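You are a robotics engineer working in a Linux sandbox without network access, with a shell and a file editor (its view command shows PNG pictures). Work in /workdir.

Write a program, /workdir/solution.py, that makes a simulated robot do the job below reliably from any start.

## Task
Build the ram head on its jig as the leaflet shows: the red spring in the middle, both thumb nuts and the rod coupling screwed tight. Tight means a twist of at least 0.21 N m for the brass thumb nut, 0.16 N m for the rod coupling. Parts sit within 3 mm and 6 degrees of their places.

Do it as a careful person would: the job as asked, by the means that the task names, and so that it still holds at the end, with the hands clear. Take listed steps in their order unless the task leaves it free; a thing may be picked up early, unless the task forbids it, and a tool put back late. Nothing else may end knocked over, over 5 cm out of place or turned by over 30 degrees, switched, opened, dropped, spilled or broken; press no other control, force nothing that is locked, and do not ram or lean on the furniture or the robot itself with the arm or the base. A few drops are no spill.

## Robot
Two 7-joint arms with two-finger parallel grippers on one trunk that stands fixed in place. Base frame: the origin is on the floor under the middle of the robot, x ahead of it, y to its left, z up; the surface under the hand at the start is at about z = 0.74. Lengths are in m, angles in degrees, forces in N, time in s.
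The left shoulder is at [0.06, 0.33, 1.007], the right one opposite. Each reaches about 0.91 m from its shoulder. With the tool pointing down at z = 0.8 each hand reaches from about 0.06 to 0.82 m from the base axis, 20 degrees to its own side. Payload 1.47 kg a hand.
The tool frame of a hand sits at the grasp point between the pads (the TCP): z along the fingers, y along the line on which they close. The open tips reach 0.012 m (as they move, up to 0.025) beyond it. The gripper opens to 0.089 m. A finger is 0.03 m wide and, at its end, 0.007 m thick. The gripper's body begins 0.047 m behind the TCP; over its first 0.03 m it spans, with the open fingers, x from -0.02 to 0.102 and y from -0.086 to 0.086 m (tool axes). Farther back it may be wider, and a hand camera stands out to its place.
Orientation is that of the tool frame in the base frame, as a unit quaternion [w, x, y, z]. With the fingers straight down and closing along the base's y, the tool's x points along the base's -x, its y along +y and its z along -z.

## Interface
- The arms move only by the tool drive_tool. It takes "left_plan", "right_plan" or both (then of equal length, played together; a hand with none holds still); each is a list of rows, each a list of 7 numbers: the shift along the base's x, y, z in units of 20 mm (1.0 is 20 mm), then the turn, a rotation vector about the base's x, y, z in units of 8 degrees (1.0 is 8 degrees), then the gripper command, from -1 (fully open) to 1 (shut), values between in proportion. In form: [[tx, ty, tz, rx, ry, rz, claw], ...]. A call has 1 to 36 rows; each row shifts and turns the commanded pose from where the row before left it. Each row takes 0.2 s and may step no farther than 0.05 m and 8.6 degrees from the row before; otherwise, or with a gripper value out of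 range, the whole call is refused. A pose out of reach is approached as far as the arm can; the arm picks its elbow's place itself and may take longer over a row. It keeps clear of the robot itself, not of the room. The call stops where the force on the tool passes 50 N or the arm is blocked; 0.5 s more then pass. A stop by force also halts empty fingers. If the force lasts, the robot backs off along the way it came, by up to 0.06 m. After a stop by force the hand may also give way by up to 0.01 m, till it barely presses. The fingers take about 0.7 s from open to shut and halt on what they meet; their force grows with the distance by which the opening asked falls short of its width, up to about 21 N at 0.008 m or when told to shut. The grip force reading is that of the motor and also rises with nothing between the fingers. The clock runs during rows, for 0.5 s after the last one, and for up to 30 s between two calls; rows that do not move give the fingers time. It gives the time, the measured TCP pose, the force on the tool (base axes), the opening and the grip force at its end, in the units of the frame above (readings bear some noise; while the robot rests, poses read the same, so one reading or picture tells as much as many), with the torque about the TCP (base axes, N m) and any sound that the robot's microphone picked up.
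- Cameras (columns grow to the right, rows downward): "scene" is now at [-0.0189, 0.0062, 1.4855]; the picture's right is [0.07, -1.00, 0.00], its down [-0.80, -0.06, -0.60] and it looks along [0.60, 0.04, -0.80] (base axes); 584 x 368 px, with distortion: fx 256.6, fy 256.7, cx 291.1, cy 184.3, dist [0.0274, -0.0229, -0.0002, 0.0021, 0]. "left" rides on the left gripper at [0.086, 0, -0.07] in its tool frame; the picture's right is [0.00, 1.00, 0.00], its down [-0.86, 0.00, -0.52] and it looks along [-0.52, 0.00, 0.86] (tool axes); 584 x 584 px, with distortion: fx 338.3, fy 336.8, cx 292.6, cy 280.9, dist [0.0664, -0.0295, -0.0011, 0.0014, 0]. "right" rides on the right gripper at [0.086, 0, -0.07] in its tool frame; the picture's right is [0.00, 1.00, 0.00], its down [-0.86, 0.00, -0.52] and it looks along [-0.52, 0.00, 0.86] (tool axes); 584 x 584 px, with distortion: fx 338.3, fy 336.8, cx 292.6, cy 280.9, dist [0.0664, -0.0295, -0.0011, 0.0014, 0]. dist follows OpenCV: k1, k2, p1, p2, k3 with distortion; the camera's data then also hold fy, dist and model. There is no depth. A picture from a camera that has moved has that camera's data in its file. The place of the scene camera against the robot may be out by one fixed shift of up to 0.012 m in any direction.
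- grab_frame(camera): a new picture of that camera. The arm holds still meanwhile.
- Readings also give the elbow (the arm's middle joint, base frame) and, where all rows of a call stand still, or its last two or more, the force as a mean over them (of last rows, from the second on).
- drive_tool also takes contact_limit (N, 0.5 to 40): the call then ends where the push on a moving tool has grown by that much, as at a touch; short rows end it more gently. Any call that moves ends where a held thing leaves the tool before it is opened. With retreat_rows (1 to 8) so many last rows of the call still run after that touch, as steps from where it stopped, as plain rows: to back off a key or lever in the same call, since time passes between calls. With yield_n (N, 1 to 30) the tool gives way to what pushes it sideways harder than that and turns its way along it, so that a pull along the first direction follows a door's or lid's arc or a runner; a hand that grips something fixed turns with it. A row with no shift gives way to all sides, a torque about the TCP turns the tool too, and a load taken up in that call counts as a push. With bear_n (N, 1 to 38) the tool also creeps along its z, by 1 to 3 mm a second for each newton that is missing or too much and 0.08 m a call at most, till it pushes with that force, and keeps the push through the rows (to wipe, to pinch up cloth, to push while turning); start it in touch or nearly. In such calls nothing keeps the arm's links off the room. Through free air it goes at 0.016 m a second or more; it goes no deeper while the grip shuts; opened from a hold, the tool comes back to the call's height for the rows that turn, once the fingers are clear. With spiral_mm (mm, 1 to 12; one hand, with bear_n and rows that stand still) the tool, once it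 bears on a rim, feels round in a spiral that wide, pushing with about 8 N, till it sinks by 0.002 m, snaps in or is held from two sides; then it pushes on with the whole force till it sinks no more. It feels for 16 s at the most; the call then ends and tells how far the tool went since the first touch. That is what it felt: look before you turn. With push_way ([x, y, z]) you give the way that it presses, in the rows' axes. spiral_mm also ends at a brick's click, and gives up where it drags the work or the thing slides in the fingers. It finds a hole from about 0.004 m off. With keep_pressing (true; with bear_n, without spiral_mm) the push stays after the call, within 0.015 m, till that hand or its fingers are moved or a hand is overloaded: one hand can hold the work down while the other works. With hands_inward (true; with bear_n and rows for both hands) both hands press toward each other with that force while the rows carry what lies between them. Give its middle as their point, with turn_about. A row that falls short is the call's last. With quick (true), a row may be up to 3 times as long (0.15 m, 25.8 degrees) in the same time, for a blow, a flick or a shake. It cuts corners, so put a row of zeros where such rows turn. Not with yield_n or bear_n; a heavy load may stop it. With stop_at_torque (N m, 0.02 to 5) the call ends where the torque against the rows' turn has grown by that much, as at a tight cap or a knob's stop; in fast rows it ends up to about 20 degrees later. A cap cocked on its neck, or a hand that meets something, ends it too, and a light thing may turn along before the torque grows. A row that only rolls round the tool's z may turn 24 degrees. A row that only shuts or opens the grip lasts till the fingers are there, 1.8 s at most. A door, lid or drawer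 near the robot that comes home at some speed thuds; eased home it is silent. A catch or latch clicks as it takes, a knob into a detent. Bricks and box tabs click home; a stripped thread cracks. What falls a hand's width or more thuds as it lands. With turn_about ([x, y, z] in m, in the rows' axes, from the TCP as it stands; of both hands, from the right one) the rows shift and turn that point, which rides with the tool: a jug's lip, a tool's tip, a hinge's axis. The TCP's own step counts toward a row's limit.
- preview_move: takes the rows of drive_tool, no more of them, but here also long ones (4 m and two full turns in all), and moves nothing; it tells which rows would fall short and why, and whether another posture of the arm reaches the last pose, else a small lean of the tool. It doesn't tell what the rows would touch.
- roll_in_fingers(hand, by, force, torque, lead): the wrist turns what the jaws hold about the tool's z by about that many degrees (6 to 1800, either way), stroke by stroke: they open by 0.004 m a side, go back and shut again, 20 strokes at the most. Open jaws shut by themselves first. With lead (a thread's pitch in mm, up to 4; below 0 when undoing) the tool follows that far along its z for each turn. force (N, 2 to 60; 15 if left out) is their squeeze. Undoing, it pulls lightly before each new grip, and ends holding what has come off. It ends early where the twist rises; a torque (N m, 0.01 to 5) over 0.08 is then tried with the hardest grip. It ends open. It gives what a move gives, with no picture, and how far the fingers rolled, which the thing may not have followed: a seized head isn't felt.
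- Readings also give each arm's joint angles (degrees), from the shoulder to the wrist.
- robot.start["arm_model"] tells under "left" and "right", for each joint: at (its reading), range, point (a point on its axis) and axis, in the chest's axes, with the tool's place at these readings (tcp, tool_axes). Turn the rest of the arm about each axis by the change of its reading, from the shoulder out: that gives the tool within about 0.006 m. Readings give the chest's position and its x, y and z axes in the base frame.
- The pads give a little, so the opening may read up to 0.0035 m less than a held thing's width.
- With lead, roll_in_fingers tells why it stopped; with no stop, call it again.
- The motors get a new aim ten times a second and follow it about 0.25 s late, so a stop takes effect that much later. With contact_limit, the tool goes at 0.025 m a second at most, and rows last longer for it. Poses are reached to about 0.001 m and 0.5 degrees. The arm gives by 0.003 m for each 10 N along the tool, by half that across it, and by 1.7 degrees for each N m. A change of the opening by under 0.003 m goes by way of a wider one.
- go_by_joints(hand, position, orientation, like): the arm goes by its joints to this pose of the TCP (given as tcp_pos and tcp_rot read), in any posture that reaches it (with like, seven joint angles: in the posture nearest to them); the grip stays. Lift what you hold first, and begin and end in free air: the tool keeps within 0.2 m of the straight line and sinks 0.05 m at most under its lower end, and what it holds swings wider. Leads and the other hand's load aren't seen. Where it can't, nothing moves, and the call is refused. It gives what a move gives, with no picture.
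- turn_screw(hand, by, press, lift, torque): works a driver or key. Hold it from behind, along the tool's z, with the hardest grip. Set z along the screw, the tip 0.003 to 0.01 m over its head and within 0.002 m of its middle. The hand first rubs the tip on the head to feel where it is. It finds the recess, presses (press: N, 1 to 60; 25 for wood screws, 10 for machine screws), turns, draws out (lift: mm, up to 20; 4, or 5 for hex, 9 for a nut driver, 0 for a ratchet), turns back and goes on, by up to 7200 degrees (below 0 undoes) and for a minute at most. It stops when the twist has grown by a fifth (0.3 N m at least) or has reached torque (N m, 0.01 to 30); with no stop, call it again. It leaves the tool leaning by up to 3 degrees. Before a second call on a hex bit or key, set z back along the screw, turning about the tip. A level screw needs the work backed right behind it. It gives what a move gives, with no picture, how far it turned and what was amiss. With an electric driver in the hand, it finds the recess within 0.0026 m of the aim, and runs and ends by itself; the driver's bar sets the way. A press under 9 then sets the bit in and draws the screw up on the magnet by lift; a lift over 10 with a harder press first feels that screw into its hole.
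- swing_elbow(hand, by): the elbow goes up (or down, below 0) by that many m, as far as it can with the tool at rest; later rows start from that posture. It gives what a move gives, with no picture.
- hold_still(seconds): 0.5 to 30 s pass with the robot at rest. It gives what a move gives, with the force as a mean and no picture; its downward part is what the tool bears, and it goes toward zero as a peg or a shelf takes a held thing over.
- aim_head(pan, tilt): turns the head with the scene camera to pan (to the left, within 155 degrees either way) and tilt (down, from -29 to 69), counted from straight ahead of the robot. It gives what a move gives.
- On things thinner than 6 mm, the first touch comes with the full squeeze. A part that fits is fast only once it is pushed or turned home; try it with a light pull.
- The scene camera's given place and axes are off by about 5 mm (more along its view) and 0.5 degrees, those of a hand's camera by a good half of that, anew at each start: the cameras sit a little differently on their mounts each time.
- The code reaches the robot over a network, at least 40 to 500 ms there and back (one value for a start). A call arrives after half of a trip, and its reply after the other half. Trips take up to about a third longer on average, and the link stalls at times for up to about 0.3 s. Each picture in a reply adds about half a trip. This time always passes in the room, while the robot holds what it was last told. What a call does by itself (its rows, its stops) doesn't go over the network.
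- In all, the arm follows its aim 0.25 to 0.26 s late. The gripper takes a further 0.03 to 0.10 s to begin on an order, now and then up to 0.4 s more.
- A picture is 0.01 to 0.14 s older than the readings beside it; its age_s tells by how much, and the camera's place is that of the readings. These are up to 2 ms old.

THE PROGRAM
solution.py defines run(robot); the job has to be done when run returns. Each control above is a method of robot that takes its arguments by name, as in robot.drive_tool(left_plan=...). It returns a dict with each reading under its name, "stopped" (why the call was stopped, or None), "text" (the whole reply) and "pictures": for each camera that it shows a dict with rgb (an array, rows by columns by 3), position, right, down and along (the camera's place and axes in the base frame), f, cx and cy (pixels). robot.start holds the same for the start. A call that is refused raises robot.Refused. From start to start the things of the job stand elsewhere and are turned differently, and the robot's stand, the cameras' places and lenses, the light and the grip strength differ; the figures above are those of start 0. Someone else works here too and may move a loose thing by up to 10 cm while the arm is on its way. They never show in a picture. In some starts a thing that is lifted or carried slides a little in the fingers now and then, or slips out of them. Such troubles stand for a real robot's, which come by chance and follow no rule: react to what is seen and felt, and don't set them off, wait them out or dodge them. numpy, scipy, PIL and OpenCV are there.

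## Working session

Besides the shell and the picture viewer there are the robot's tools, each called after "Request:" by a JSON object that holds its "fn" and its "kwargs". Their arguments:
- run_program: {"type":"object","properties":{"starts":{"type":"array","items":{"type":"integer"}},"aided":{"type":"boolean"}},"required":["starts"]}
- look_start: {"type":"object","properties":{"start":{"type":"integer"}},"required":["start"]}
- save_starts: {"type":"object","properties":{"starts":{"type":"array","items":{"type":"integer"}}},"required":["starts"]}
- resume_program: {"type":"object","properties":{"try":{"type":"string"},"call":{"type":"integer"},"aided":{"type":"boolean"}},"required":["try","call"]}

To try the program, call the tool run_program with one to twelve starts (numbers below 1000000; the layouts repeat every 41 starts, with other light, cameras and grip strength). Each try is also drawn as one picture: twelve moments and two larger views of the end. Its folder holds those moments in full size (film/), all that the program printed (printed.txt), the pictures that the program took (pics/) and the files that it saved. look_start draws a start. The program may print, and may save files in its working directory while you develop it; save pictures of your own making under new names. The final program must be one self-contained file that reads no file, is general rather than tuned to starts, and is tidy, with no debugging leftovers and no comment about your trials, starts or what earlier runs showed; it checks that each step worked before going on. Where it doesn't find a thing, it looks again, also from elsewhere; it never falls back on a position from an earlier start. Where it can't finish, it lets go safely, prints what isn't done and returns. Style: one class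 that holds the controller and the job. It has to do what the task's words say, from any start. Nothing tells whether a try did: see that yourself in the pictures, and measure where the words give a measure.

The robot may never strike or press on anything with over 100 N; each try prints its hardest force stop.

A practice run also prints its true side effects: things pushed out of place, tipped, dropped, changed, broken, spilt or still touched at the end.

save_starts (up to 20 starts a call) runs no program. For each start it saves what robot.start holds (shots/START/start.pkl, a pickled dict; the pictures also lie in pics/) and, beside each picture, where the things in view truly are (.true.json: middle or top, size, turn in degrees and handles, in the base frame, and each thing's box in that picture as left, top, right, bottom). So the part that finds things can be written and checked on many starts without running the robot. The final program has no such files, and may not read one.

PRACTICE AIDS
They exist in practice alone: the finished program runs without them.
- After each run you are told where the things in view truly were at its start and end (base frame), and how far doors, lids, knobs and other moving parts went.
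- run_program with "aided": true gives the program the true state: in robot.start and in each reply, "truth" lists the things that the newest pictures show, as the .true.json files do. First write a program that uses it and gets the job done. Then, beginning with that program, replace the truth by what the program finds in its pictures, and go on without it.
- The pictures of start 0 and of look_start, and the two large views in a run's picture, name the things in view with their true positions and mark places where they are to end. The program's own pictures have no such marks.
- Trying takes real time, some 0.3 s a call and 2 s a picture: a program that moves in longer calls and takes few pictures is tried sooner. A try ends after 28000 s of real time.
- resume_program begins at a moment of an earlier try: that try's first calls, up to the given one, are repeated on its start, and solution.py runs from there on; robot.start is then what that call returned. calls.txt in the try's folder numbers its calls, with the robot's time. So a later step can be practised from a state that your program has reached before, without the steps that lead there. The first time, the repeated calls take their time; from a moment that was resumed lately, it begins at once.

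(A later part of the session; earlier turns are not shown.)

```bash
cd /workdir; ls; ls runs | tail -20; wc -l dev/p*.py dev/dbg.py; cat dev/sm.sh dev/dt.sh; tail -3 /tmp/mon.txt
```

```text
dev
dev_bak010
dev_bak011
pics
runs
shots
solution.py
start0
006_start7
006_start8
007_start0
008_start0
009_start0
010_start0
010_start14
010_start2
011_start0
011_start14
011_start2
011_start4
012_start2
013_start0
014_start1
014_start18
014_start3
014_start5
014_start7
014_start8
  320 dev/p0_head.py
  160 dev/p1_motion.py
  493 dev/p2_vision.py
  199 dev/p3_plan.py
  343 dev/p4_job.py
   45 dev/prof.py
  155 dev/dbg.py
 1715 total
#!/bin/bash
# sm.sh run from to : summary lines
awk -v a=${2:-0} -v b=${3:-99999} '$1>=a && $1<=b' /workdir/runs/$1/log.txt | grep -E "${4:-MOVE|HOVER|HOLD|INSERT|PRINT|END|PARTS|ODD|TWIST|NONE}" | sed -e 's/views \[.*//' -e 's/TRUE //g' -e 's/yellow spring/ys/g' -e 's/red spring/rs/g' -e 's/ram //g' -e 's/  */ /g' | cut -c1-190
#!/bin/bash
awk -v a=$2 -v b=$3 '$1>=a && $1<=b' /workdir/runs/$1/log.txt | grep -v -E '   part| look |SEEN' | sed -e 's/TRUE //g' -e 's/yellow spring/ys/g' -e 's/ram //g' -e "s/{'contact_limit': \([0-9]*\)}/cl\1/" -e 's/stopped in row//' -e 's/the force on the tool changed.*/touch/' -e 's/, / /g' -e 's/  */ /g' | cut -c1-${4:-230}
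```

```bash
cd /workdir/dev; cat p0_head.py
```

```text
"""Build the press ram head on its jig, step by step as the leaflet shows.

The hand cameras survey the bench and are calibrated on the jig. Each part is then looked at
closely, taken with a grip that clears its neighbours, felt into its seat and checked there.
"""

import itertools
from contextlib import suppress
from functools import lru_cache, partial
from types import SimpleNamespace as Record

import cv2
import numpy as np
from numpy.linalg import inv, norm
from scipy import ndimage
from scipy.optimize import least_squares
from scipy.spatial.transform import Rotation

MM = 0.001
AHEAD, LEFT, UP = np.eye(3)

# The robot.
SIDE = {"right": -1, "left": 1}
SHOULDER = {hand: np.array([0.06, 0.33 * side, 1.007]) for hand, side in SIDE.items()}
UPPER_ARM, FOREARM, FOREARM_BEND = 0.2977, 0.351, np.radians(12.8)
WRIST_BACK, WRIST_OFFSET, REACH = 0.247, 0.076, 0.9
FULL_GAP = 89 * MM
DOWN = np.diag([-1.0, 1.0, -1.0])
TILTS = (0, 1, 2, 3, 4, 5, 7, 9, 12, 16, 20, 25, 30, 35, 45, 50, 55, -5, -10, -15, -20, -25, -30, -35)
PARKED_JOINTS, SHOULDER_WOUND = [0, -39, -18, 135, -11, 82, -102], 125

# Handling: the height from which a part is looked at, how much wider than a part the fingers
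# open on the bench and on the jig, where the hands pass parts, and what such a stop costs.
HOVER = 65 * MM
PICK_PLAY, SEAT_PLAY = 14 * MM, 5 * MM
HANDOVER, STOP_COST, TIP_COST, WORST_COST = (0.46, 0.0), 2.5, 11.0, 14.0
PATIENCE = 36

# Where a hole is felt for, in mm along and across the fingers' pads and in degrees of turn.
PROBES = [(0, 0, 0), (0, 0, 0), (1.8, 0, 0), (-1.8, 0, 0), (0, 1.5, 0), (0, -1.5, 0),
          (0, 0, 1.3), (0, 0, -1.3), (3.8, 0, 0), (-3.8, 0, 0)]

# Views of the bench (the camera's x and distance from the middle, and the tool's tilt), and
# of the jig (the wrist's turn, the tool's tilt, and how far short of the jig the camera aims).
BENCH_VIEWS = [(0.55, 0.47, 12), (0.55, 0.28, 12), (0.55, 0.09, 12),
               (0.71, 0.09, 35), (0.71, 0.28, 35), (0.71, 0.47, 35)]
JIG_VIEWS = [(80, 0, 0.07), (0, 30, 0.02), (-80, 0, 0.07), (-130, 0, 0.06)]

# Fitting: by what share a shape may look too large or small, and the weight of a whole
# outline in one picture (per square pixel) against what was known before.
SIZE_DOUBT, EDGE_TRUST = 0.025, 80.0

# The bench, and the part of it that is mapped (x and y limits).
BENCH_Z = 0.74
AREA = (0.15, 1.15, -0.8, 0.8)
RACK_TOP, CROCKERY_TOP = 32 * MM, 0.13
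LEAFLET_HALF, LEAFLET_SLOPE, LEAFLET_TOP = 0.31, 2.9, 0.28

# The jig; heights count from the bench.
GUIDE_TOP, GUIDE_RADIUS = 52 * MM, 76 * MM
HOLE_RING, HOLE_RADIUS = 41.5 * MM, 8.5 * MM
STUD_TOP = 109.5 * MM
FOOT_HALF, FOOT_TOP = 88 * MM, 11 * MM
HOLES = [(0.0, 0.0)] + [(HOLE_RING * np.cos(a), HOLE_RING * np.sin(a))
                        for a in np.radians(np.arange(0, 360, 60))]
STUDS = [(0.0, -62 * MM), (0.0, 62 * MM)]
THREAD_PITCH_MM = 1.25


def shape(body, holes=(), face=0, grip=0, colour="grey", count=0, fallen=(90,), rock=0):
    """A turned part, in mm: stacked cylinders (radius, bottom, top) and holes (x, y, radius).

    The holes open in the top of cylinder `face`; the fingers hold cylinder `grip`. When it has
    fallen it rests at one of some slants; let go at the slant `rock`, it rocks onto its foot.
    """
    body = np.array(body, float) * MM
    return Record(body=body, holes=np.array(holes, float).reshape(-1, 3) * MM, face=body[face],
                  grip=body[grip], width=2 * body[grip, 0], middle=body[grip, 1:].mean() * UP,
                  height=body[:, 2].max(), radius=body[:, 0].max(), colour=colour, count=count,
                  fallen=fallen, rock=rock)


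SHAPES = {
    "punch": shape([(6, 0, 2.8), (8, 2.8, 39), (10.8, 39, 49), (4.5, 49, 57), (2.8, 57, 59.5)],
                   face=2, grip=2, count=7, fallen=(85.6,)),
    "red spring": shape([(9.8, 0, 25)], [(0, 0, 5)], colour="red", count=1, rock=15),
    "yellow spring": shape([(9.8, 0, 25)], [(0, 0, 5)], colour="yellow", count=6, rock=15),
    "sleeve": shape([(8.8, 0, 36)], [(0, 0, 4.7)], count=2, rock=5),
    "back plate": shape([(75.7, 0, 7), (13.8, 7, 29), (4, 29, 40.5)],
                        [(0, 62, 5), (0, -62, 5)], grip=1, count=1, fallen=()),
    "thumb nut": shape([(8.4, 0, 5), (13.4, 5, 16)], [(0, 0, 4.8)], face=1, grip=1,
                       colour="yellow", count=2, fallen=(90, 180, 45), rock=15),
    "coupling": shape([(15, 0, 18), (6.5, 18, 28), (10.9, 28, 34)], face=2, count=1,
                      fallen=(90, 180), rock=20),
    "guide": shape([(75.6, 42, 51.2)], [(x / MM, y / MM, 8.5) for x, y in HOLES]),
    "hole": shape([(8.5, 51.1, 51.2)]),
    "stud": shape([(4, 52, 109)]),
}
PARTS = [kind for kind, form in SHAPES.items() if form.count]

# The leaflet's steps. Heights of the part's foot, in mm: where it ends, where the hand takes
# it to, where it meets the hole or stud, and how low it must be before the fingers may open.
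# Last comes the twist that is asked for.
STEPS = [
    ("punch", HOLES, 13, 22, 52, 32, None),
    ("red spring", HOLES[:1], 62, 62, 73, 67, None),
    ("yellow spring", HOLES[1:], 62, 62, 73, 67, None),
    ("sleeve", STUDS, 52, 52, 109.5, 62, None),
    ("back plate", HOLES[:1], 88, 88, 109.5, 93, None),
    ("thumb nut", STUDS, 95, 95, 109.5, 104.5, 0.21),
    ("coupling", HOLES[:1], 117, 117, 129, 126, 0.16),
]


def unit(v):
    return v / norm(v, axis=-1, keepdims=True)


def frame(position=(0.0, 0.0, 0.0), rotation=np.eye(3)):
    pose = np.eye(4)
    pose[:3, :3], pose[:3, 3] = rotation, position
    return pose


def carry(pose, points):
    """Points given in a pose's axes, expressed in its parent's."""
    return np.asarray(points) @ pose[:3, :3].T + pose[:3, 3]


def turn(vector):
    return Rotation.from_rotvec(vector).as_matrix()


def spin(degrees):
    return frame(rotation=turn(np.radians(degrees) * UP))


TURNS = np.array([spin(angle) for angle in range(0, 360, 10)])


def raised(pose, height):
    return frame(height * UP) @ pose


def nudge(pose, twist, pivot):
    """Shift a pose by twist[:3] and turn it by twist[3:] about a pivot."""
    rotation = turn(twist[3:])
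    return frame(pivot + twist[:3] + rotation @ (pose[:3, 3] - pivot), rotation @ pose[:3, :3])


def slide(direction):
    return np.r_[direction, 0.0, 0.0, 0.0]


def swivel(axis):
    return np.r_[0.0, 0.0, 0.0, axis]


def attitude(yaw, tilt, roll=0.0):
    """Tool axes: fingers down, leant about their closing line (camera up), then yawed."""
    return Rotation.from_euler("ZYX", [yaw, tilt, roll], degrees=True).as_matrix() @ DOWN


def lean(pose):
    """Degrees by which a pose's z axis is off the vertical."""
    return np.degrees(np.arccos(np.clip(pose[2, 2], -1.0, 1.0)))


def lies(pose):
    return 30 < lean(pose) < 150


def stands(pose):
    return lean(pose) <= 30


def apart(a, b):
    """Level distance between two points."""
    return float(np.hypot(a[0] - b[0], a[1] - b[1]))


def disc(radius):
    return cv2.getStructuringElement(cv2.MORPH_ELLIPSE, (2 * radius + 1,) * 2)


def bearing(hand, point):
    """The direction of a point from a shoulder, in degrees."""
    return np.degrees(np.arctan2(point[1] - SHOULDER[hand][1], point[0] - SHOULDER[hand][0]))


def wrist_turn(hand, tools):
    """For tool poses: the degrees by which the camera is turned from facing outward."""
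    heading = np.degrees(np.arctan2(-tools[:, 0, 1], tools[:, 1, 1]))
    return (heading - bearing(hand, tools[:, :3, 3].T)) % 360 - 180


def arm_reach(hand, tools):
    """For tool poses: the arm's reach to spare, and a cost for its posture (inf if it has none)."""
    axis = tools[:, :3, 2]
    wrist = flange = tools[:, :3, 3] - WRIST_BACK * axis - SHOULDER[hand]
    for _ in range(3):
        span, outward = norm(wrist, axis=1), unit(wrist * [1, 1, 0])
        sag = np.arccos(np.clip((span ** 2 + FOREARM ** 2 - UPPER_ARM ** 2) / (2 * span * FOREARM), -1, 1))
        pitch = (np.arcsin(wrist[:, 2] / span) - sag - FOREARM_BEND)[:, None]
        forearm = np.cos(pitch) * outward + np.sin(pitch) * UP
        straight = (forearm * axis).sum(1)
        offset = unit(forearm - straight[:, None] * axis)
        wrist = flange - WRIST_OFFSET * offset
    able = ((span > 0.22) & (axis[:, 2] < -0.55) & (tools[:, 2, 0] > -0.73)
            & (abs(wrist_turn(hand, tools)) < 135) & (SIDE[hand] * flange[:, 1] > -0.5))
    bent_back = (straight > 0.96) | ((offset * outward).sum(1) < 0)
    strain = 3.0 * bent_back + 5.0 * np.maximum(-(offset * tools[:, :3, 0]).sum(1) - 0.7, 0)
    return UPPER_ARM + FOREARM - norm(wrist, axis=1), np.where(able, strain, np.inf)


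def tip_depth(gap):
    """How far the fingertips reach beyond the TCP; their links swing on an arc."""
    return np.sqrt(0.055 ** 2 - (gap / 2 - 0.009) ** 2) - 0.030


def finger_boxes(gap):
    """Both fingers as boxes (low corner, high corner) in the tool's axes."""
    sections = np.array([(15, 7.5, 0, 21), (16, 11, 19, 38), (18, 21, 36, 52), (18, 35, 50, 72)]) * MM
    return [np.sort([(-half, side * gap / 2, tip_depth(gap) - end),
                     (half, side * (gap / 2 + thick), tip_depth(gap) - start)], axis=0)
            for half, thick, start, end in sections for side in (1, -1)]


@lru_cache(maxsize=None)
def gripper_points(gap_mm):
    """Points all over the fingers, the gripper's body, its camera and the wrist."""
    boxes = [(box, 5 * MM) for box in finger_boxes(gap_mm * MM)]
    boxes += [(np.array(box) * MM, step * MM) for box, step in (
        ([(-24, -64, -80), (24, 64, -45)], 7), ([(-36, -58, -150), (36, 58, -80)], 9),
        ([(-60, -25, -160), (-36, 25, -102)], 9), ([(-45, -45, -210), (45, 45, -150)], 15),
        ([(70, -18, -92), (105, 18, -58)], 7), ([(36, -18, -125), (116, 18, -72)], 8),
        ([(-105, -105, -290), (105, 105, -210)], 25))]
    points = []
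    for (low, high), step in boxes:
        axes = [np.linspace(a, b, int(np.ceil((b - a) / step)) + 1) for a, b in zip(low, high)]
        block = np.stack(np.meshgrid(*axes), -1).reshape(-1, 3)
        points.append(block[(np.isclose(block, low) | np.isclose(block, high)).any(1)])
    return np.concatenate(points)


@lru_cache(maxsize=None)
def part_points(kind):
    """Points on the rims of a part, in its own axes."""
    angle = np.linspace(0, 2 * np.pi, 32, endpoint=False)
    return np.concatenate([np.c_[r * np.cos(angle), r * np.sin(angle), np.full(32, z)]
                           for r, bottom, top in SHAPES[kind].body for z in (bottom, top)])


def resting(kind, x, y, floor, slant=0.0, heading=0.0):
    """A part's pose with its grip band over a point and its lowest rim on a floor."""
    rotation = Rotation.from_euler("ZY", [heading, slant], degrees=True).as_matrix()
    middle = rotation @ SHAPES[kind].middle
    lowest = (part_points(kind) @ rotation[2]).min()
    return frame([x - middle[0], y - middle[1], floor - lowest], rotation)


def settled(kind, pose, floor):
    """The pose in which a part comes to rest when it is let go just over a floor."""
    slant = min((0, *SHAPES[kind].fallen), key=lambda option: abs(option - lean(pose)))
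    heading = np.degrees(np.arctan2(-pose[0, 1], pose[1, 1]))
    return resting(kind, *carry(pose, SHAPES[kind].middle)[:2], floor, slant, heading)


def pad_places(kind, slant, yaw, tilts, places):
    """Grips at some places on the pads (across and depth, in mm), with a yaw against the part.

    A good grip is upright, well inside the pads, long on the part and, at both of the tool's
    tilts, clear of the floor. A yaw of 90 degrees takes a lying part by its ends.
    """
    form = SHAPES[kind]
    width, middle, band = form.width, form.middle, np.arange(*form.grip[1:], 0.5 * MM)[:, None] * UP
    if yaw % 180:
        width, middle = form.height, form.height / 2 * UP
        band = middle + np.arange(-form.body[-1, 0], form.body[-1, 0], 0.5 * MM)[:, None] * AHEAD
    rotation = attitude(yaw, tilts[0]).T @ turn(np.radians(slant) * LEFT)
    tip, ups = tip_depth(width), np.array([attitude(0, tilt)[2] for tilt in tilts]).T
    ledge = max((top for radius, _, top in form.body if 2 * radius > form.width), default=0.0)
    toes = (np.array([(15 * MM, 0, tip), (-15 * MM, 0, tip)]) @ ups).min(0) - ledge
    found = []
    for across, depth in places:
        hold = frame([across * MM, 0, tip - depth * MM] - rotation @ middle, rotation)
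        x, _, z = carry(hold, band).T
        length = 0.5 * ((abs(x) < 14 * MM) & (z < tip - MM)).sum()
        toe = (toes - (carry(hold, part_points(kind)) @ ups).min(0)).min() / MM
        cost = (0.07 * np.abs(tilts).mean() + 0.06 * abs(across) + 0.04 * abs(depth + len(band) / 4 - 17)
                + 0.2 * max(min(len(band) / 2 - 3, 12) - length, 0) + 0.5 * max(3.9 - toe, 0) + (yaw % 180 > 0))
        if length >= 3 and toe >= 2:
            found.append(Record(cost=cost, hold=hold, width=width, play=PICK_PLAY))
    return sorted(found, key=lambda grip: grip.cost)


@lru_cache(maxsize=None)
def grips(kind, slant, goal):
    """The ways to take a part at one slant and to set it down at another, cheapest first."""
    coarse = list(itertools.product((0, 5, -5, 9, -9), (12, 8.5, 6.5, 5, 3.5, 2, 0, -2)))
    fine = list(itertools.product(range(-14, 15), range(-5, 9)))
    left_lying = 30 < min(slant, goal) and max(slant, goal) < 150
    found = []
    for yaw, tilt in itertools.product((0, 90, 180, 270) if left_lying else (0, 180), TILTS):
        tilts = tilt, tilt + (goal - slant) * np.cos(np.radians(yaw))
        if not min(TILTS) - 1.5 < tilts[1] < max(TILTS) + 1.5:
            continue
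        if left_lying:
            roomy = pad_places(kind, slant, yaw, tilts, coarse if tilt % 5 == 0 else [])
            found += roomy + [Record(**{**vars(g), "cost": g.cost + 1.5, "play": PICK_PLAY / 2}) for g in roomy]
        elif slant != goal:
            found += pad_places(kind, slant, yaw, tilts, fine)[:2]
        elif yaw == 0:
            found += pad_places(kind, slant, yaw, tilts, coarse)
    return sorted(found, key=lambda grip: grip.cost)


def fit_to_screw(kind, hold):
    """Whether a held part lies so nearly on the tool's axis that the wrist can screw it."""
    return lean(hold) > 174.5 and abs(carry(hold, SHAPES[kind].middle)[0]) < 2.5 * MM
```

```bash
cd /workdir/dev; cat p1_motion.py; cat p3_plan.py
```

```text
class RamHeadBuilder:
    """The robot's controller and its job. A step that goes wrong raises RuntimeError.

    Parts and seats are records with a kind and a pose; a pose's origin is the part's foot.
    A hold is a part's pose in the tool's axes.
    """

    def __init__(self, robot):
        self.robot, self.readings = robot, robot.start
        self.camera_in_tool = {
            hand: inv(self.tool(hand)) @ self.camera_pose(robot.start["pictures"][hand]) for hand in SIDE}
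        self.mount_error = {hand: np.eye(4) for hand in SIDE}
        self.opening = dict.fromkeys(SIDE, FULL_GAP)
        self.mat = {}
        self.jig, self.bench = None, BENCH_Z
        self.relief = np.full(self.grid(MM, 0.0).shape[:2], BENCH_Z, np.float32)
        self.on_mat = np.ones(self.relief.shape, bool)
        self.loose, self.seats, self.failed, self.ghosts = [], [], [], []
        self.load = None
        self.hand = None
        self.scans = 0

    @property
    def fitted(self):
        return [seat for seat in self.seats if seat.filled]

    # ------------------------------------------------------------------ moving

    def tool(self, hand):
        w, x, y, z = self.readings[f"{hand}_tcp_rot"]
        return frame(self.readings[f"{hand}_tcp_pos"], Rotation.from_quat([x, y, z, w]).as_matrix())

    def gap(self, hand):
        return self.readings[f"{hand}_finger_gap"]

    def joints(self, hand):
        return np.array(self.readings[f"{hand}_joint angles"])

    def stance(self, hand, pose=None):
        """A tool pose, by default the present one, as x, y, z, yaw, tilt and roll.

        The yaw is counted so that going straight between stances keeps the wrist in its range.
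        """
        forearm, bend, roll = self.joints(hand)[4:]
        wrist = roll + forearm * max(np.cos(np.radians(bend)), 0.0) if pose is None else 0.0
        pose = self.tool(hand) if pose is None else pose
        angles = Rotation.from_matrix(pose[:3, :3] @ DOWN).as_euler("ZYX", degrees=True)
        near = bearing(hand, pose[:3, 3]) + SIDE[hand] * (wrist + 180)
        angles[0] += 360 * round((near - angles[0]) / 360)
        return np.r_[pose[:3, 3], angles]

    @staticmethod
    def waypoints(stances, stride):
        """Tool poses along straight lines through stances, each within a row of the last."""
        way = [stances[0]]
        for goal in stances[1:]:
            change = goal - way[-1]
            count = int(np.ceil(max(norm(change[:3]) / stride, norm(change[3:]) / 7.8, 1)))
            way += list(np.linspace(way[-1], goal, count + 1)[1:])
        return np.array([frame(stance[:3], attitude(*stance[3:])) for stance in way])

    def command(self, control, **arguments):
        """Use a control of the robot; returns why it stopped early, if it did."""
        self.readings = getattr(self.robot, control)(**arguments)
        gap = self.gap(self.load.hand) if self.load else FULL_GAP
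        if gap < 4 * MM and self.load:
            self.load = None
            raise RuntimeError("the part slipped out of the fingers")
        if self.load and gap < 0.8 * self.load.gap:
            self.load.gap, self.load.hold = gap, inv(self.tool(self.load.hand)) @ raised(self.held_pose(), -12 * MM)
            raise RuntimeError("the part slid down to a thinner section")
        return self.readings["stopped"]

    def play(self, hand, steps, **options):
        """Drive a hand by steps, each a shift in m and a rotation vector in degrees."""
        claw = float(np.clip(1 - 2 * self.opening[hand] / FULL_GAP, -1, 1))
        rows = [[*np.round(step / np.repeat([0.02, 8.0], 3), 4).tolist(), claw] for step in steps]
        for first in range(0, len(rows), 36):
            stopped = self.command("drive_tool", **{f"{hand}_plan": rows[first:first + 36]}, **options)
            if stopped:
                return stopped
        return None

    def drive(self, hand, stances, stride, **options):
        poses = self.waypoints([self.stance(hand), *stances], stride)
        turns = Rotation.from_matrix(poses[1:, :3, :3] @ np.swapaxes(poses[:-1, :3, :3], 1, 2))
        return self.play(hand, np.c_[np.diff(poses[:, :3, 3], axis=0), turns.as_rotvec(degrees=True)],
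                         **options)

    def move(self, hand, *stances, stride=40 * MM):
        """Move through free air, and make sure that the hand has arrived."""
        for _ in range(2):
            stopped = self.drive(hand, stances, stride)
            if stopped:
                raise RuntimeError(f"the {hand} arm was stopped: {stopped}")
            miss, stances = self.stance(hand) - stances[-1], stances[-1:]
            if norm(miss[:3]) < 8 * MM and norm(miss[3:]) < 3:
                return
        raise RuntimeError(f"the {hand} arm fell short of its goal")

    def feel(self, hand, goal, limit):
        """Go slowly to a pose nearby; true if a push of `limit` N ended the move."""
        here, there = self.stance(hand), self.stance(hand, goal)
        there[3] += 360 * round((here[3] - there[3]) / 360)
        return self.drive(hand, [there], 20 * MM, contact_limit=limit) is not None

    def rise(self, hand, height):
        """Go straight up to a height, unless the hand is there already."""
        stance = self.stance(hand)
        if stance[2] < height - 3 * MM:
            stance[2] = height
            self.move(hand, stance, stride=20 * MM)

    def set_fingers(self, hand, opening):
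        self.opening[hand] = opening
        self.play(hand, np.zeros((1, 6)))

    def travel(self, hand, goal, opening=None):
        """Take a hand to a pose: straight up, across over all that is on the way, and down."""
        start, goal = self.stance(hand), self.stance(hand, goal)
        body = gripper_points(round(max(self.gap(hand), opening or 0.0) / MM))
        if self.load and self.load.hand == hand:
            body = np.r_[body, carry(self.load.hold, part_points(self.load.kind))]
        ground = np.maximum(cv2.dilate(self.terrain(), disc(12)), self.bench + SHAPES["punch"].height + 4 * MM)
        middle = (start + goal) / 2
        inward = np.r_[unit(SHOULDER[hand][:2] - middle[:2]), np.zeros(4)]
        ways = []
        for pull in (0.0, 0.05, 0.12, 0.2):
            way = np.array([start, middle + pull * inward, goal])
            poses = self.waypoints(way, 20 * MM)
            cruise = (poses[:, 2, 3] - self.headroom(poses, body, [ground])[0]).max() + 8 * MM
            way[:, 2] = np.maximum(way[:, 2], cruise)
            overreach = max(0.0, -arm_reach(hand, self.waypoints(way, 20 * MM))[0].min())
            ways.append((cruise + 0.3 * pull + 20 * overreach, way))
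        way = min(ways, key=lambda option: option[0])[1]
        self.rise(hand, way[0, 2])
        self.opening[hand] = self.opening[hand] if opening is None else opening
        self.move(hand, *way[1:])
        if way[2, 2] > goal[2] + 3 * MM and self.drive(hand, [goal], 20 * MM, contact_limit=8):
            raise RuntimeError(f"the {hand} hand met something on its way down")

    def park(self, hand):
        """Take a hand out of the way, and there bring its elbow back up if it has wandered."""
        side = SIDE[hand]
        self.travel(hand, frame([0.33, 0.45 * side, 1.05], attitude(90 * side, 0)))
        if abs(self.joints(hand)[0] - PARKED_JOINTS[0]) > 35:
            with suppress(self.robot.Refused):
                self.command("go_by_joints", hand=hand, position=self.readings[f"{hand}_tcp_pos"],
                             orientation=self.readings[f"{hand}_tcp_rot"], like=PARKED_JOINTS)

    def engage(self, hand):
        """Make a hand the working one; the other gets out of its way."""
        if self.hand != hand:
            self.park(next(other for other in SIDE if other != hand))
            self.hand = hand
        if abs(self.joints(hand)[0]) > SHOULDER_WOUND:
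            self.park(hand)


    # ------------------------------------------------------------------ the map of the bench

    def cells(self, points):
        """Indices into the millimetre maps for points in the base frame."""
        index = ((points[..., :2] - np.float32([AREA[0], AREA[2]])) / MM + 0.5).astype(np.int32)
        return tuple(np.clip(index[..., i], 0, size - 1) for i, size in enumerate(self.relief.shape))

    def stamp(self, heights, points):
        """Raise a height map to the top of a convex body that is given by points."""
        rows, columns = self.cells(points)
        patch = heights[rows.min():rows.max() + 1, columns.min():columns.max() + 1]
        hull = cv2.convexHull(np.c_[columns - columns.min(), rows - rows.min()])
        inside = cv2.fillConvexPoly(np.zeros(patch.shape, np.uint8), hull, 1) > 0
        patch[inside] = np.maximum(patch[inside], points[:, 2].max())

    def stamp_parts(self, heights, parts):
        for part in parts:
            for rims in np.split(carry(part.pose, part_points(part.kind)), len(SHAPES[part.kind].body)):
                self.stamp(heights, rims)
        return heights

    def terrain(self, without=None):
        """The height of everything on the bench."""
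        return self.stamp_parts(self.relief.copy(), [p for p in self.loose + self.fitted if p is not without])

    def map_bench(self, views):
        """Map the mat and the heights of what covers it: jig, rack, leaflet and crockery."""
        shown, seen = self.colour_votes(views, self.grid(4 * MM, self.bench), "mat")
        covered = cv2.resize(shown / (seen + 0.5), self.relief.shape[::-1]) < 0.2
        jig = np.zeros_like(self.relief)
        self.stamp(jig, carry(self.jig, [(a * FOOT_HALF, b * FOOT_HALF, FOOT_TOP) for a in (1, -1) for b in (1, -1)]))
        self.stamp_parts(jig, [Record(kind="guide", pose=self.jig)]
                         + [Record(kind="stud", pose=self.jig @ frame([*stud, 0.0])) for stud in STUDS])
        covered &= self.stamp_parts(jig.copy(), self.loose) == 0
        covered = cv2.morphologyEx(covered.view(np.uint8), cv2.MORPH_OPEN, np.ones((41, 41))) > 0
        points = self.grid(MM, 0.0)[..., :2]
        x, y = np.moveaxis(points - self.jig[:2, 3], -1, 0)
        behind = covered & (x > FOOT_HALF + 25 * MM)
        leaflet = behind & (abs(y) < LEAFLET_HALF)
        slope = np.minimum(LEAFLET_SLOPE * (np.cumsum(leaflet, axis=0) + 10) * MM, LEAFLET_TOP)
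        heights = np.select([leaflet, behind, covered], [slope, CROCKERY_TOP, RACK_TOP])
        self.relief = np.maximum(self.bench + heights, jig).astype(np.float32)
        beyond = ~ndimage.binary_fill_holes(~covered) & ~behind
        self.on_mat = (cv2.dilate(beyond.view(np.uint8), np.ones((61, 61)))
                       | cv2.dilate(behind.view(np.uint8), np.ones((25, 25)))) == 0
        self.on_mat &= np.min([norm(points - shoulder[:2], axis=2) for shoulder in SHOULDER.values()], 0) < REACH

    def headroom(self, tools, body, terrains):
        """For each terrain and tool pose: how far above it the lowest of some points stays."""
        tools = tools.astype(np.float32)
        points = body.astype(np.float32) @ np.swapaxes(tools[:, :3, :3], 1, 2) + tools[:, None, :3, 3]
        cells = self.cells(points)
        return [(points[..., 2] - terrain[cells]).min(1) for terrain in terrains]

    def free_spots(self, kind, terrain):
        """Roomy places on the mat, near the middle between the arms, to set a part down."""
        free = (terrain < self.bench + MM) & self.on_mat
        room = cv2.distanceTransform(free.view(np.uint8), cv2.DIST_L2, 5)[::10, ::10] * MM
        room -= SHAPES[kind].radius
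        points = self.grid(MM, 0.0)[::10, ::10, :2]
        merit = np.where(room > 30 * MM, np.minimum(room, 0.09), -np.inf)
        merit -= 0.25 * norm(points - HANDOVER, axis=2)
        spots = []
        while len(spots) < 5 and merit.max() > -np.inf:
            spots.append(points.reshape(-1, 2)[merit.argmax()])
            merit[norm(points - spots[-1], axis=2) < 0.08] = -np.inf
        return spots

    # ------------------------------------------------------------------ planning

    def surroundings(self, without=None):
        """The terrain, widened by the clearances that the gripper needs and that it likes."""
        terrain = self.terrain(without)
        return [cv2.dilate(terrain, disc(width)) for width in (2, 4, 7)]

    def rate(self, hand, tools, lift, opening, terrains):
        """The cost of working at each of some tool poses and `lift` above them; inf if it can't."""
        spares, strains = zip(*(arm_reach(hand, raised(tools, height)) for height in (0.0, lift)))
        spare = np.min(spares, 0) / MM
        cost = np.where(spare > 3, np.max(strains, 0) + 0.1 * np.maximum(18 - spare, 0), np.inf)
        able = cost < np.inf
        if able.any():
            rooms = self.headroom(tools[able], gripper_points(round(opening / MM)), terrains)
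            for room, penalty in zip(rooms, (np.inf, 1.3, 0.7)):
                cost[able] += np.where(room < 1.9 * MM, penalty, 0.0)
        failures = sum(((tools[:, :3, :3] * failed[:3, :3]).sum((1, 2)) > 2.8)
                       & (norm(tools[:, :3, 3] - failed[:3, 3], axis=1) < 20 * MM) for failed in self.failed)
        return cost + 3.0 * (1 - 0.5 ** failures)

    def rate_placing(self, hand, target, grip, terrains):
        """Tool poses that put a held part on a target, turned any way, and their costs."""
        tools = target.ends @ inv(grip.hold)
        cost = self.rate(hand, tools, target.lift, grip.width + target.play, terrains)
        if target.twist:
            cost += 0.01 * abs(wrist_turn(hand, tools)) if fit_to_screw(target.kind, grip.hold) else np.inf
        return tools, cost

    def plan(self, pose, target, terrains, bound=WORST_COST):
        """The cheapest way to take a part from a pose to a target, if it costs under a bound."""
        best = None
        hands = [hand for hand in SIDE
                 if max(apart(p[:3, 3], SHOULDER[hand]) for p in (pose, target.ends[0])) < REACH]
        poses = pose[None] if lies(pose) else pose @ TURNS
        for grip, hand in itertools.product(grips(target.kind, round(lean(pose)), round(lean(target.ends[0]))), hands):
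            if grip.cost >= bound:
                break
            picks = poses @ inv(grip.hold)
            costs = grip.cost + self.rate(hand, picks, HOVER, grip.width + grip.play, terrains)
            if costs.min() >= bound:
                continue
            puts, put_costs = self.rate_placing(hand, target, grip, terrains)
            here, there = (wrist_turn(hand, tools) for tools in (picks, puts))
            now = wrist_turn(hand, self.tool(hand)[None]) if hand == self.hand else 0.0
            costs += 0.5 * (hand != self.hand) + 0.003 * abs(here - now)
            costs = costs[:, None] + put_costs + 0.002 * abs(here[:, None] - there)
            if target.keyed:
                costs[np.subtract.outer(*map(np.arange, costs.shape)) % (len(puts) // 2) > 0] = np.inf
            if costs.min() < bound:
                i, j = np.unravel_index(costs.argmin(), costs.shape)
                bound = costs.min()
                best = Record(hand=hand, pick=picks[i], put=puts[j], grip=grip, target=target, cost=bound)
        return best

    def stopover(self, kind, spot, slant=0.0):
        """A target on the bench, where a part is let go at a slant."""
        ends = frame([*spot, self.bench]) @ TURNS @ resting(kind, 0.0, 0.0, 0.0, slant)
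        return Record(kind=kind, ends=ends, lift=HOVER, play=PICK_PLAY, twist=None, keyed=False, on_jig=False)

    def detour(self, part, seat, terrains, bound):
        """The first move of a way by a stop on the bench, where another hand or grip takes over."""
        best = None
        for spot in self.free_spots(part.kind, terrains[0]):
            stop = self.stopover(part.kind, spot)
            onward = self.plan(stop.ends[0], seat, terrains, bound - STOP_COST)
            first = onward and self.plan(part.pose, stop, terrains, bound - STOP_COST - onward.cost)
            if first:
                best, bound = first, first.cost + onward.cost + STOP_COST - 0.3
        return best

    def tip_up(self, kind, pose, spots, terrains):
        """A move that stands a part on its foot, or lays one that is upside down on its side."""
        slant = SHAPES[kind].rock if lies(pose) else 0 if stands(pose) else 105
        best = None
        for spot in spots:
            best = self.plan(pose, self.stopover(kind, spot, slant), terrains, best.cost - 0.3 if best else TIP_COST) or best
        return best

    def set_right(self, part, terrains):
        """The next move for a part that has fallen over: tip it up, or first take it into the open."""
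        form, spots = SHAPES[part.kind], self.free_spots(part.kind, terrains[0])
        poses = [part.pose]
        if len(form.body) == 1 and lies(part.pose):
            poses.append(part.pose @ frame(form.height * UP, DOWN))
        moves = [(self.tip_up(part.kind, pose, spots, terrains), pose) for pose in poses]
        move, part.pose = min(moves, key=lambda option: option[0].cost if option[0] else np.inf)
        if move or not spots or stands(part.pose):
            return move
        stop = self.stopover(part.kind, spots[0], form.fallen[0] if lies(part.pose) else 180)
        stop.ends = np.array([end for end in stop.ends if self.tip_up(part.kind, end, spots[:1], terrains)])
        return self.plan(part.pose, stop, terrains) if len(stop.ends) else None

    def make_room(self, parts):
        """A standing neighbour of some parts that can't be taken, and a move that takes it away."""
        def nearness(other):
            return min(apart(other.pose[:3, 3], part.pose[:3, 3]) for part in parts if part is not other)

        others = [other for other in self.loose if stands(other.pose) and all(other is not part for part in parts)]
        for other in sorted(others, key=nearness):
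            if nearness(other) < SHAPES[other.kind].radius + 0.08:
                terrains = self.surroundings(other)
                for spot in self.free_spots(other.kind, self.terrain())[:2]:
                    move = self.plan(other.pose, self.stopover(other.kind, spot), terrains)
                    if move:
                        return other, move
        raise RuntimeError(f"no way was found to bring a {parts[0].kind} to its seat")

    def choose(self, seat):
        """The loose part to take next for a seat, and the move to make with it."""
        astray = [part for part in self.loose if apart(part.pose[:3, 3], self.jig[:3, 3]) < FOOT_HALF]
        parts = astray or sorted((part for part in self.loose if part.kind == seat.kind),
                                 key=lambda part: apart(part.pose[:3, 3], seat.pose[:3, 3]))
        if not parts:
            raise RuntimeError(f"no loose {seat.kind} was found")
        standing = [part for part in parts if stands(part.pose) and not astray]
        best, bound = None, WORST_COST
        for part in standing:
            move = self.plan(part.pose, seat, self.surroundings(part), bound)
            if move:
                best, bound = (part, move), move.cost
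        for part in standing if bound > STOP_COST + 1.5 else ():
            move = self.detour(part, seat, self.surroundings(part), bound)
            if move:
                return part, move
        for part in parts:
            move = not best and (astray or not stands(part.pose)) and self.set_right(part, self.surroundings(part))
            if move:
                return part, move
        return best or self.make_room(parts)
```

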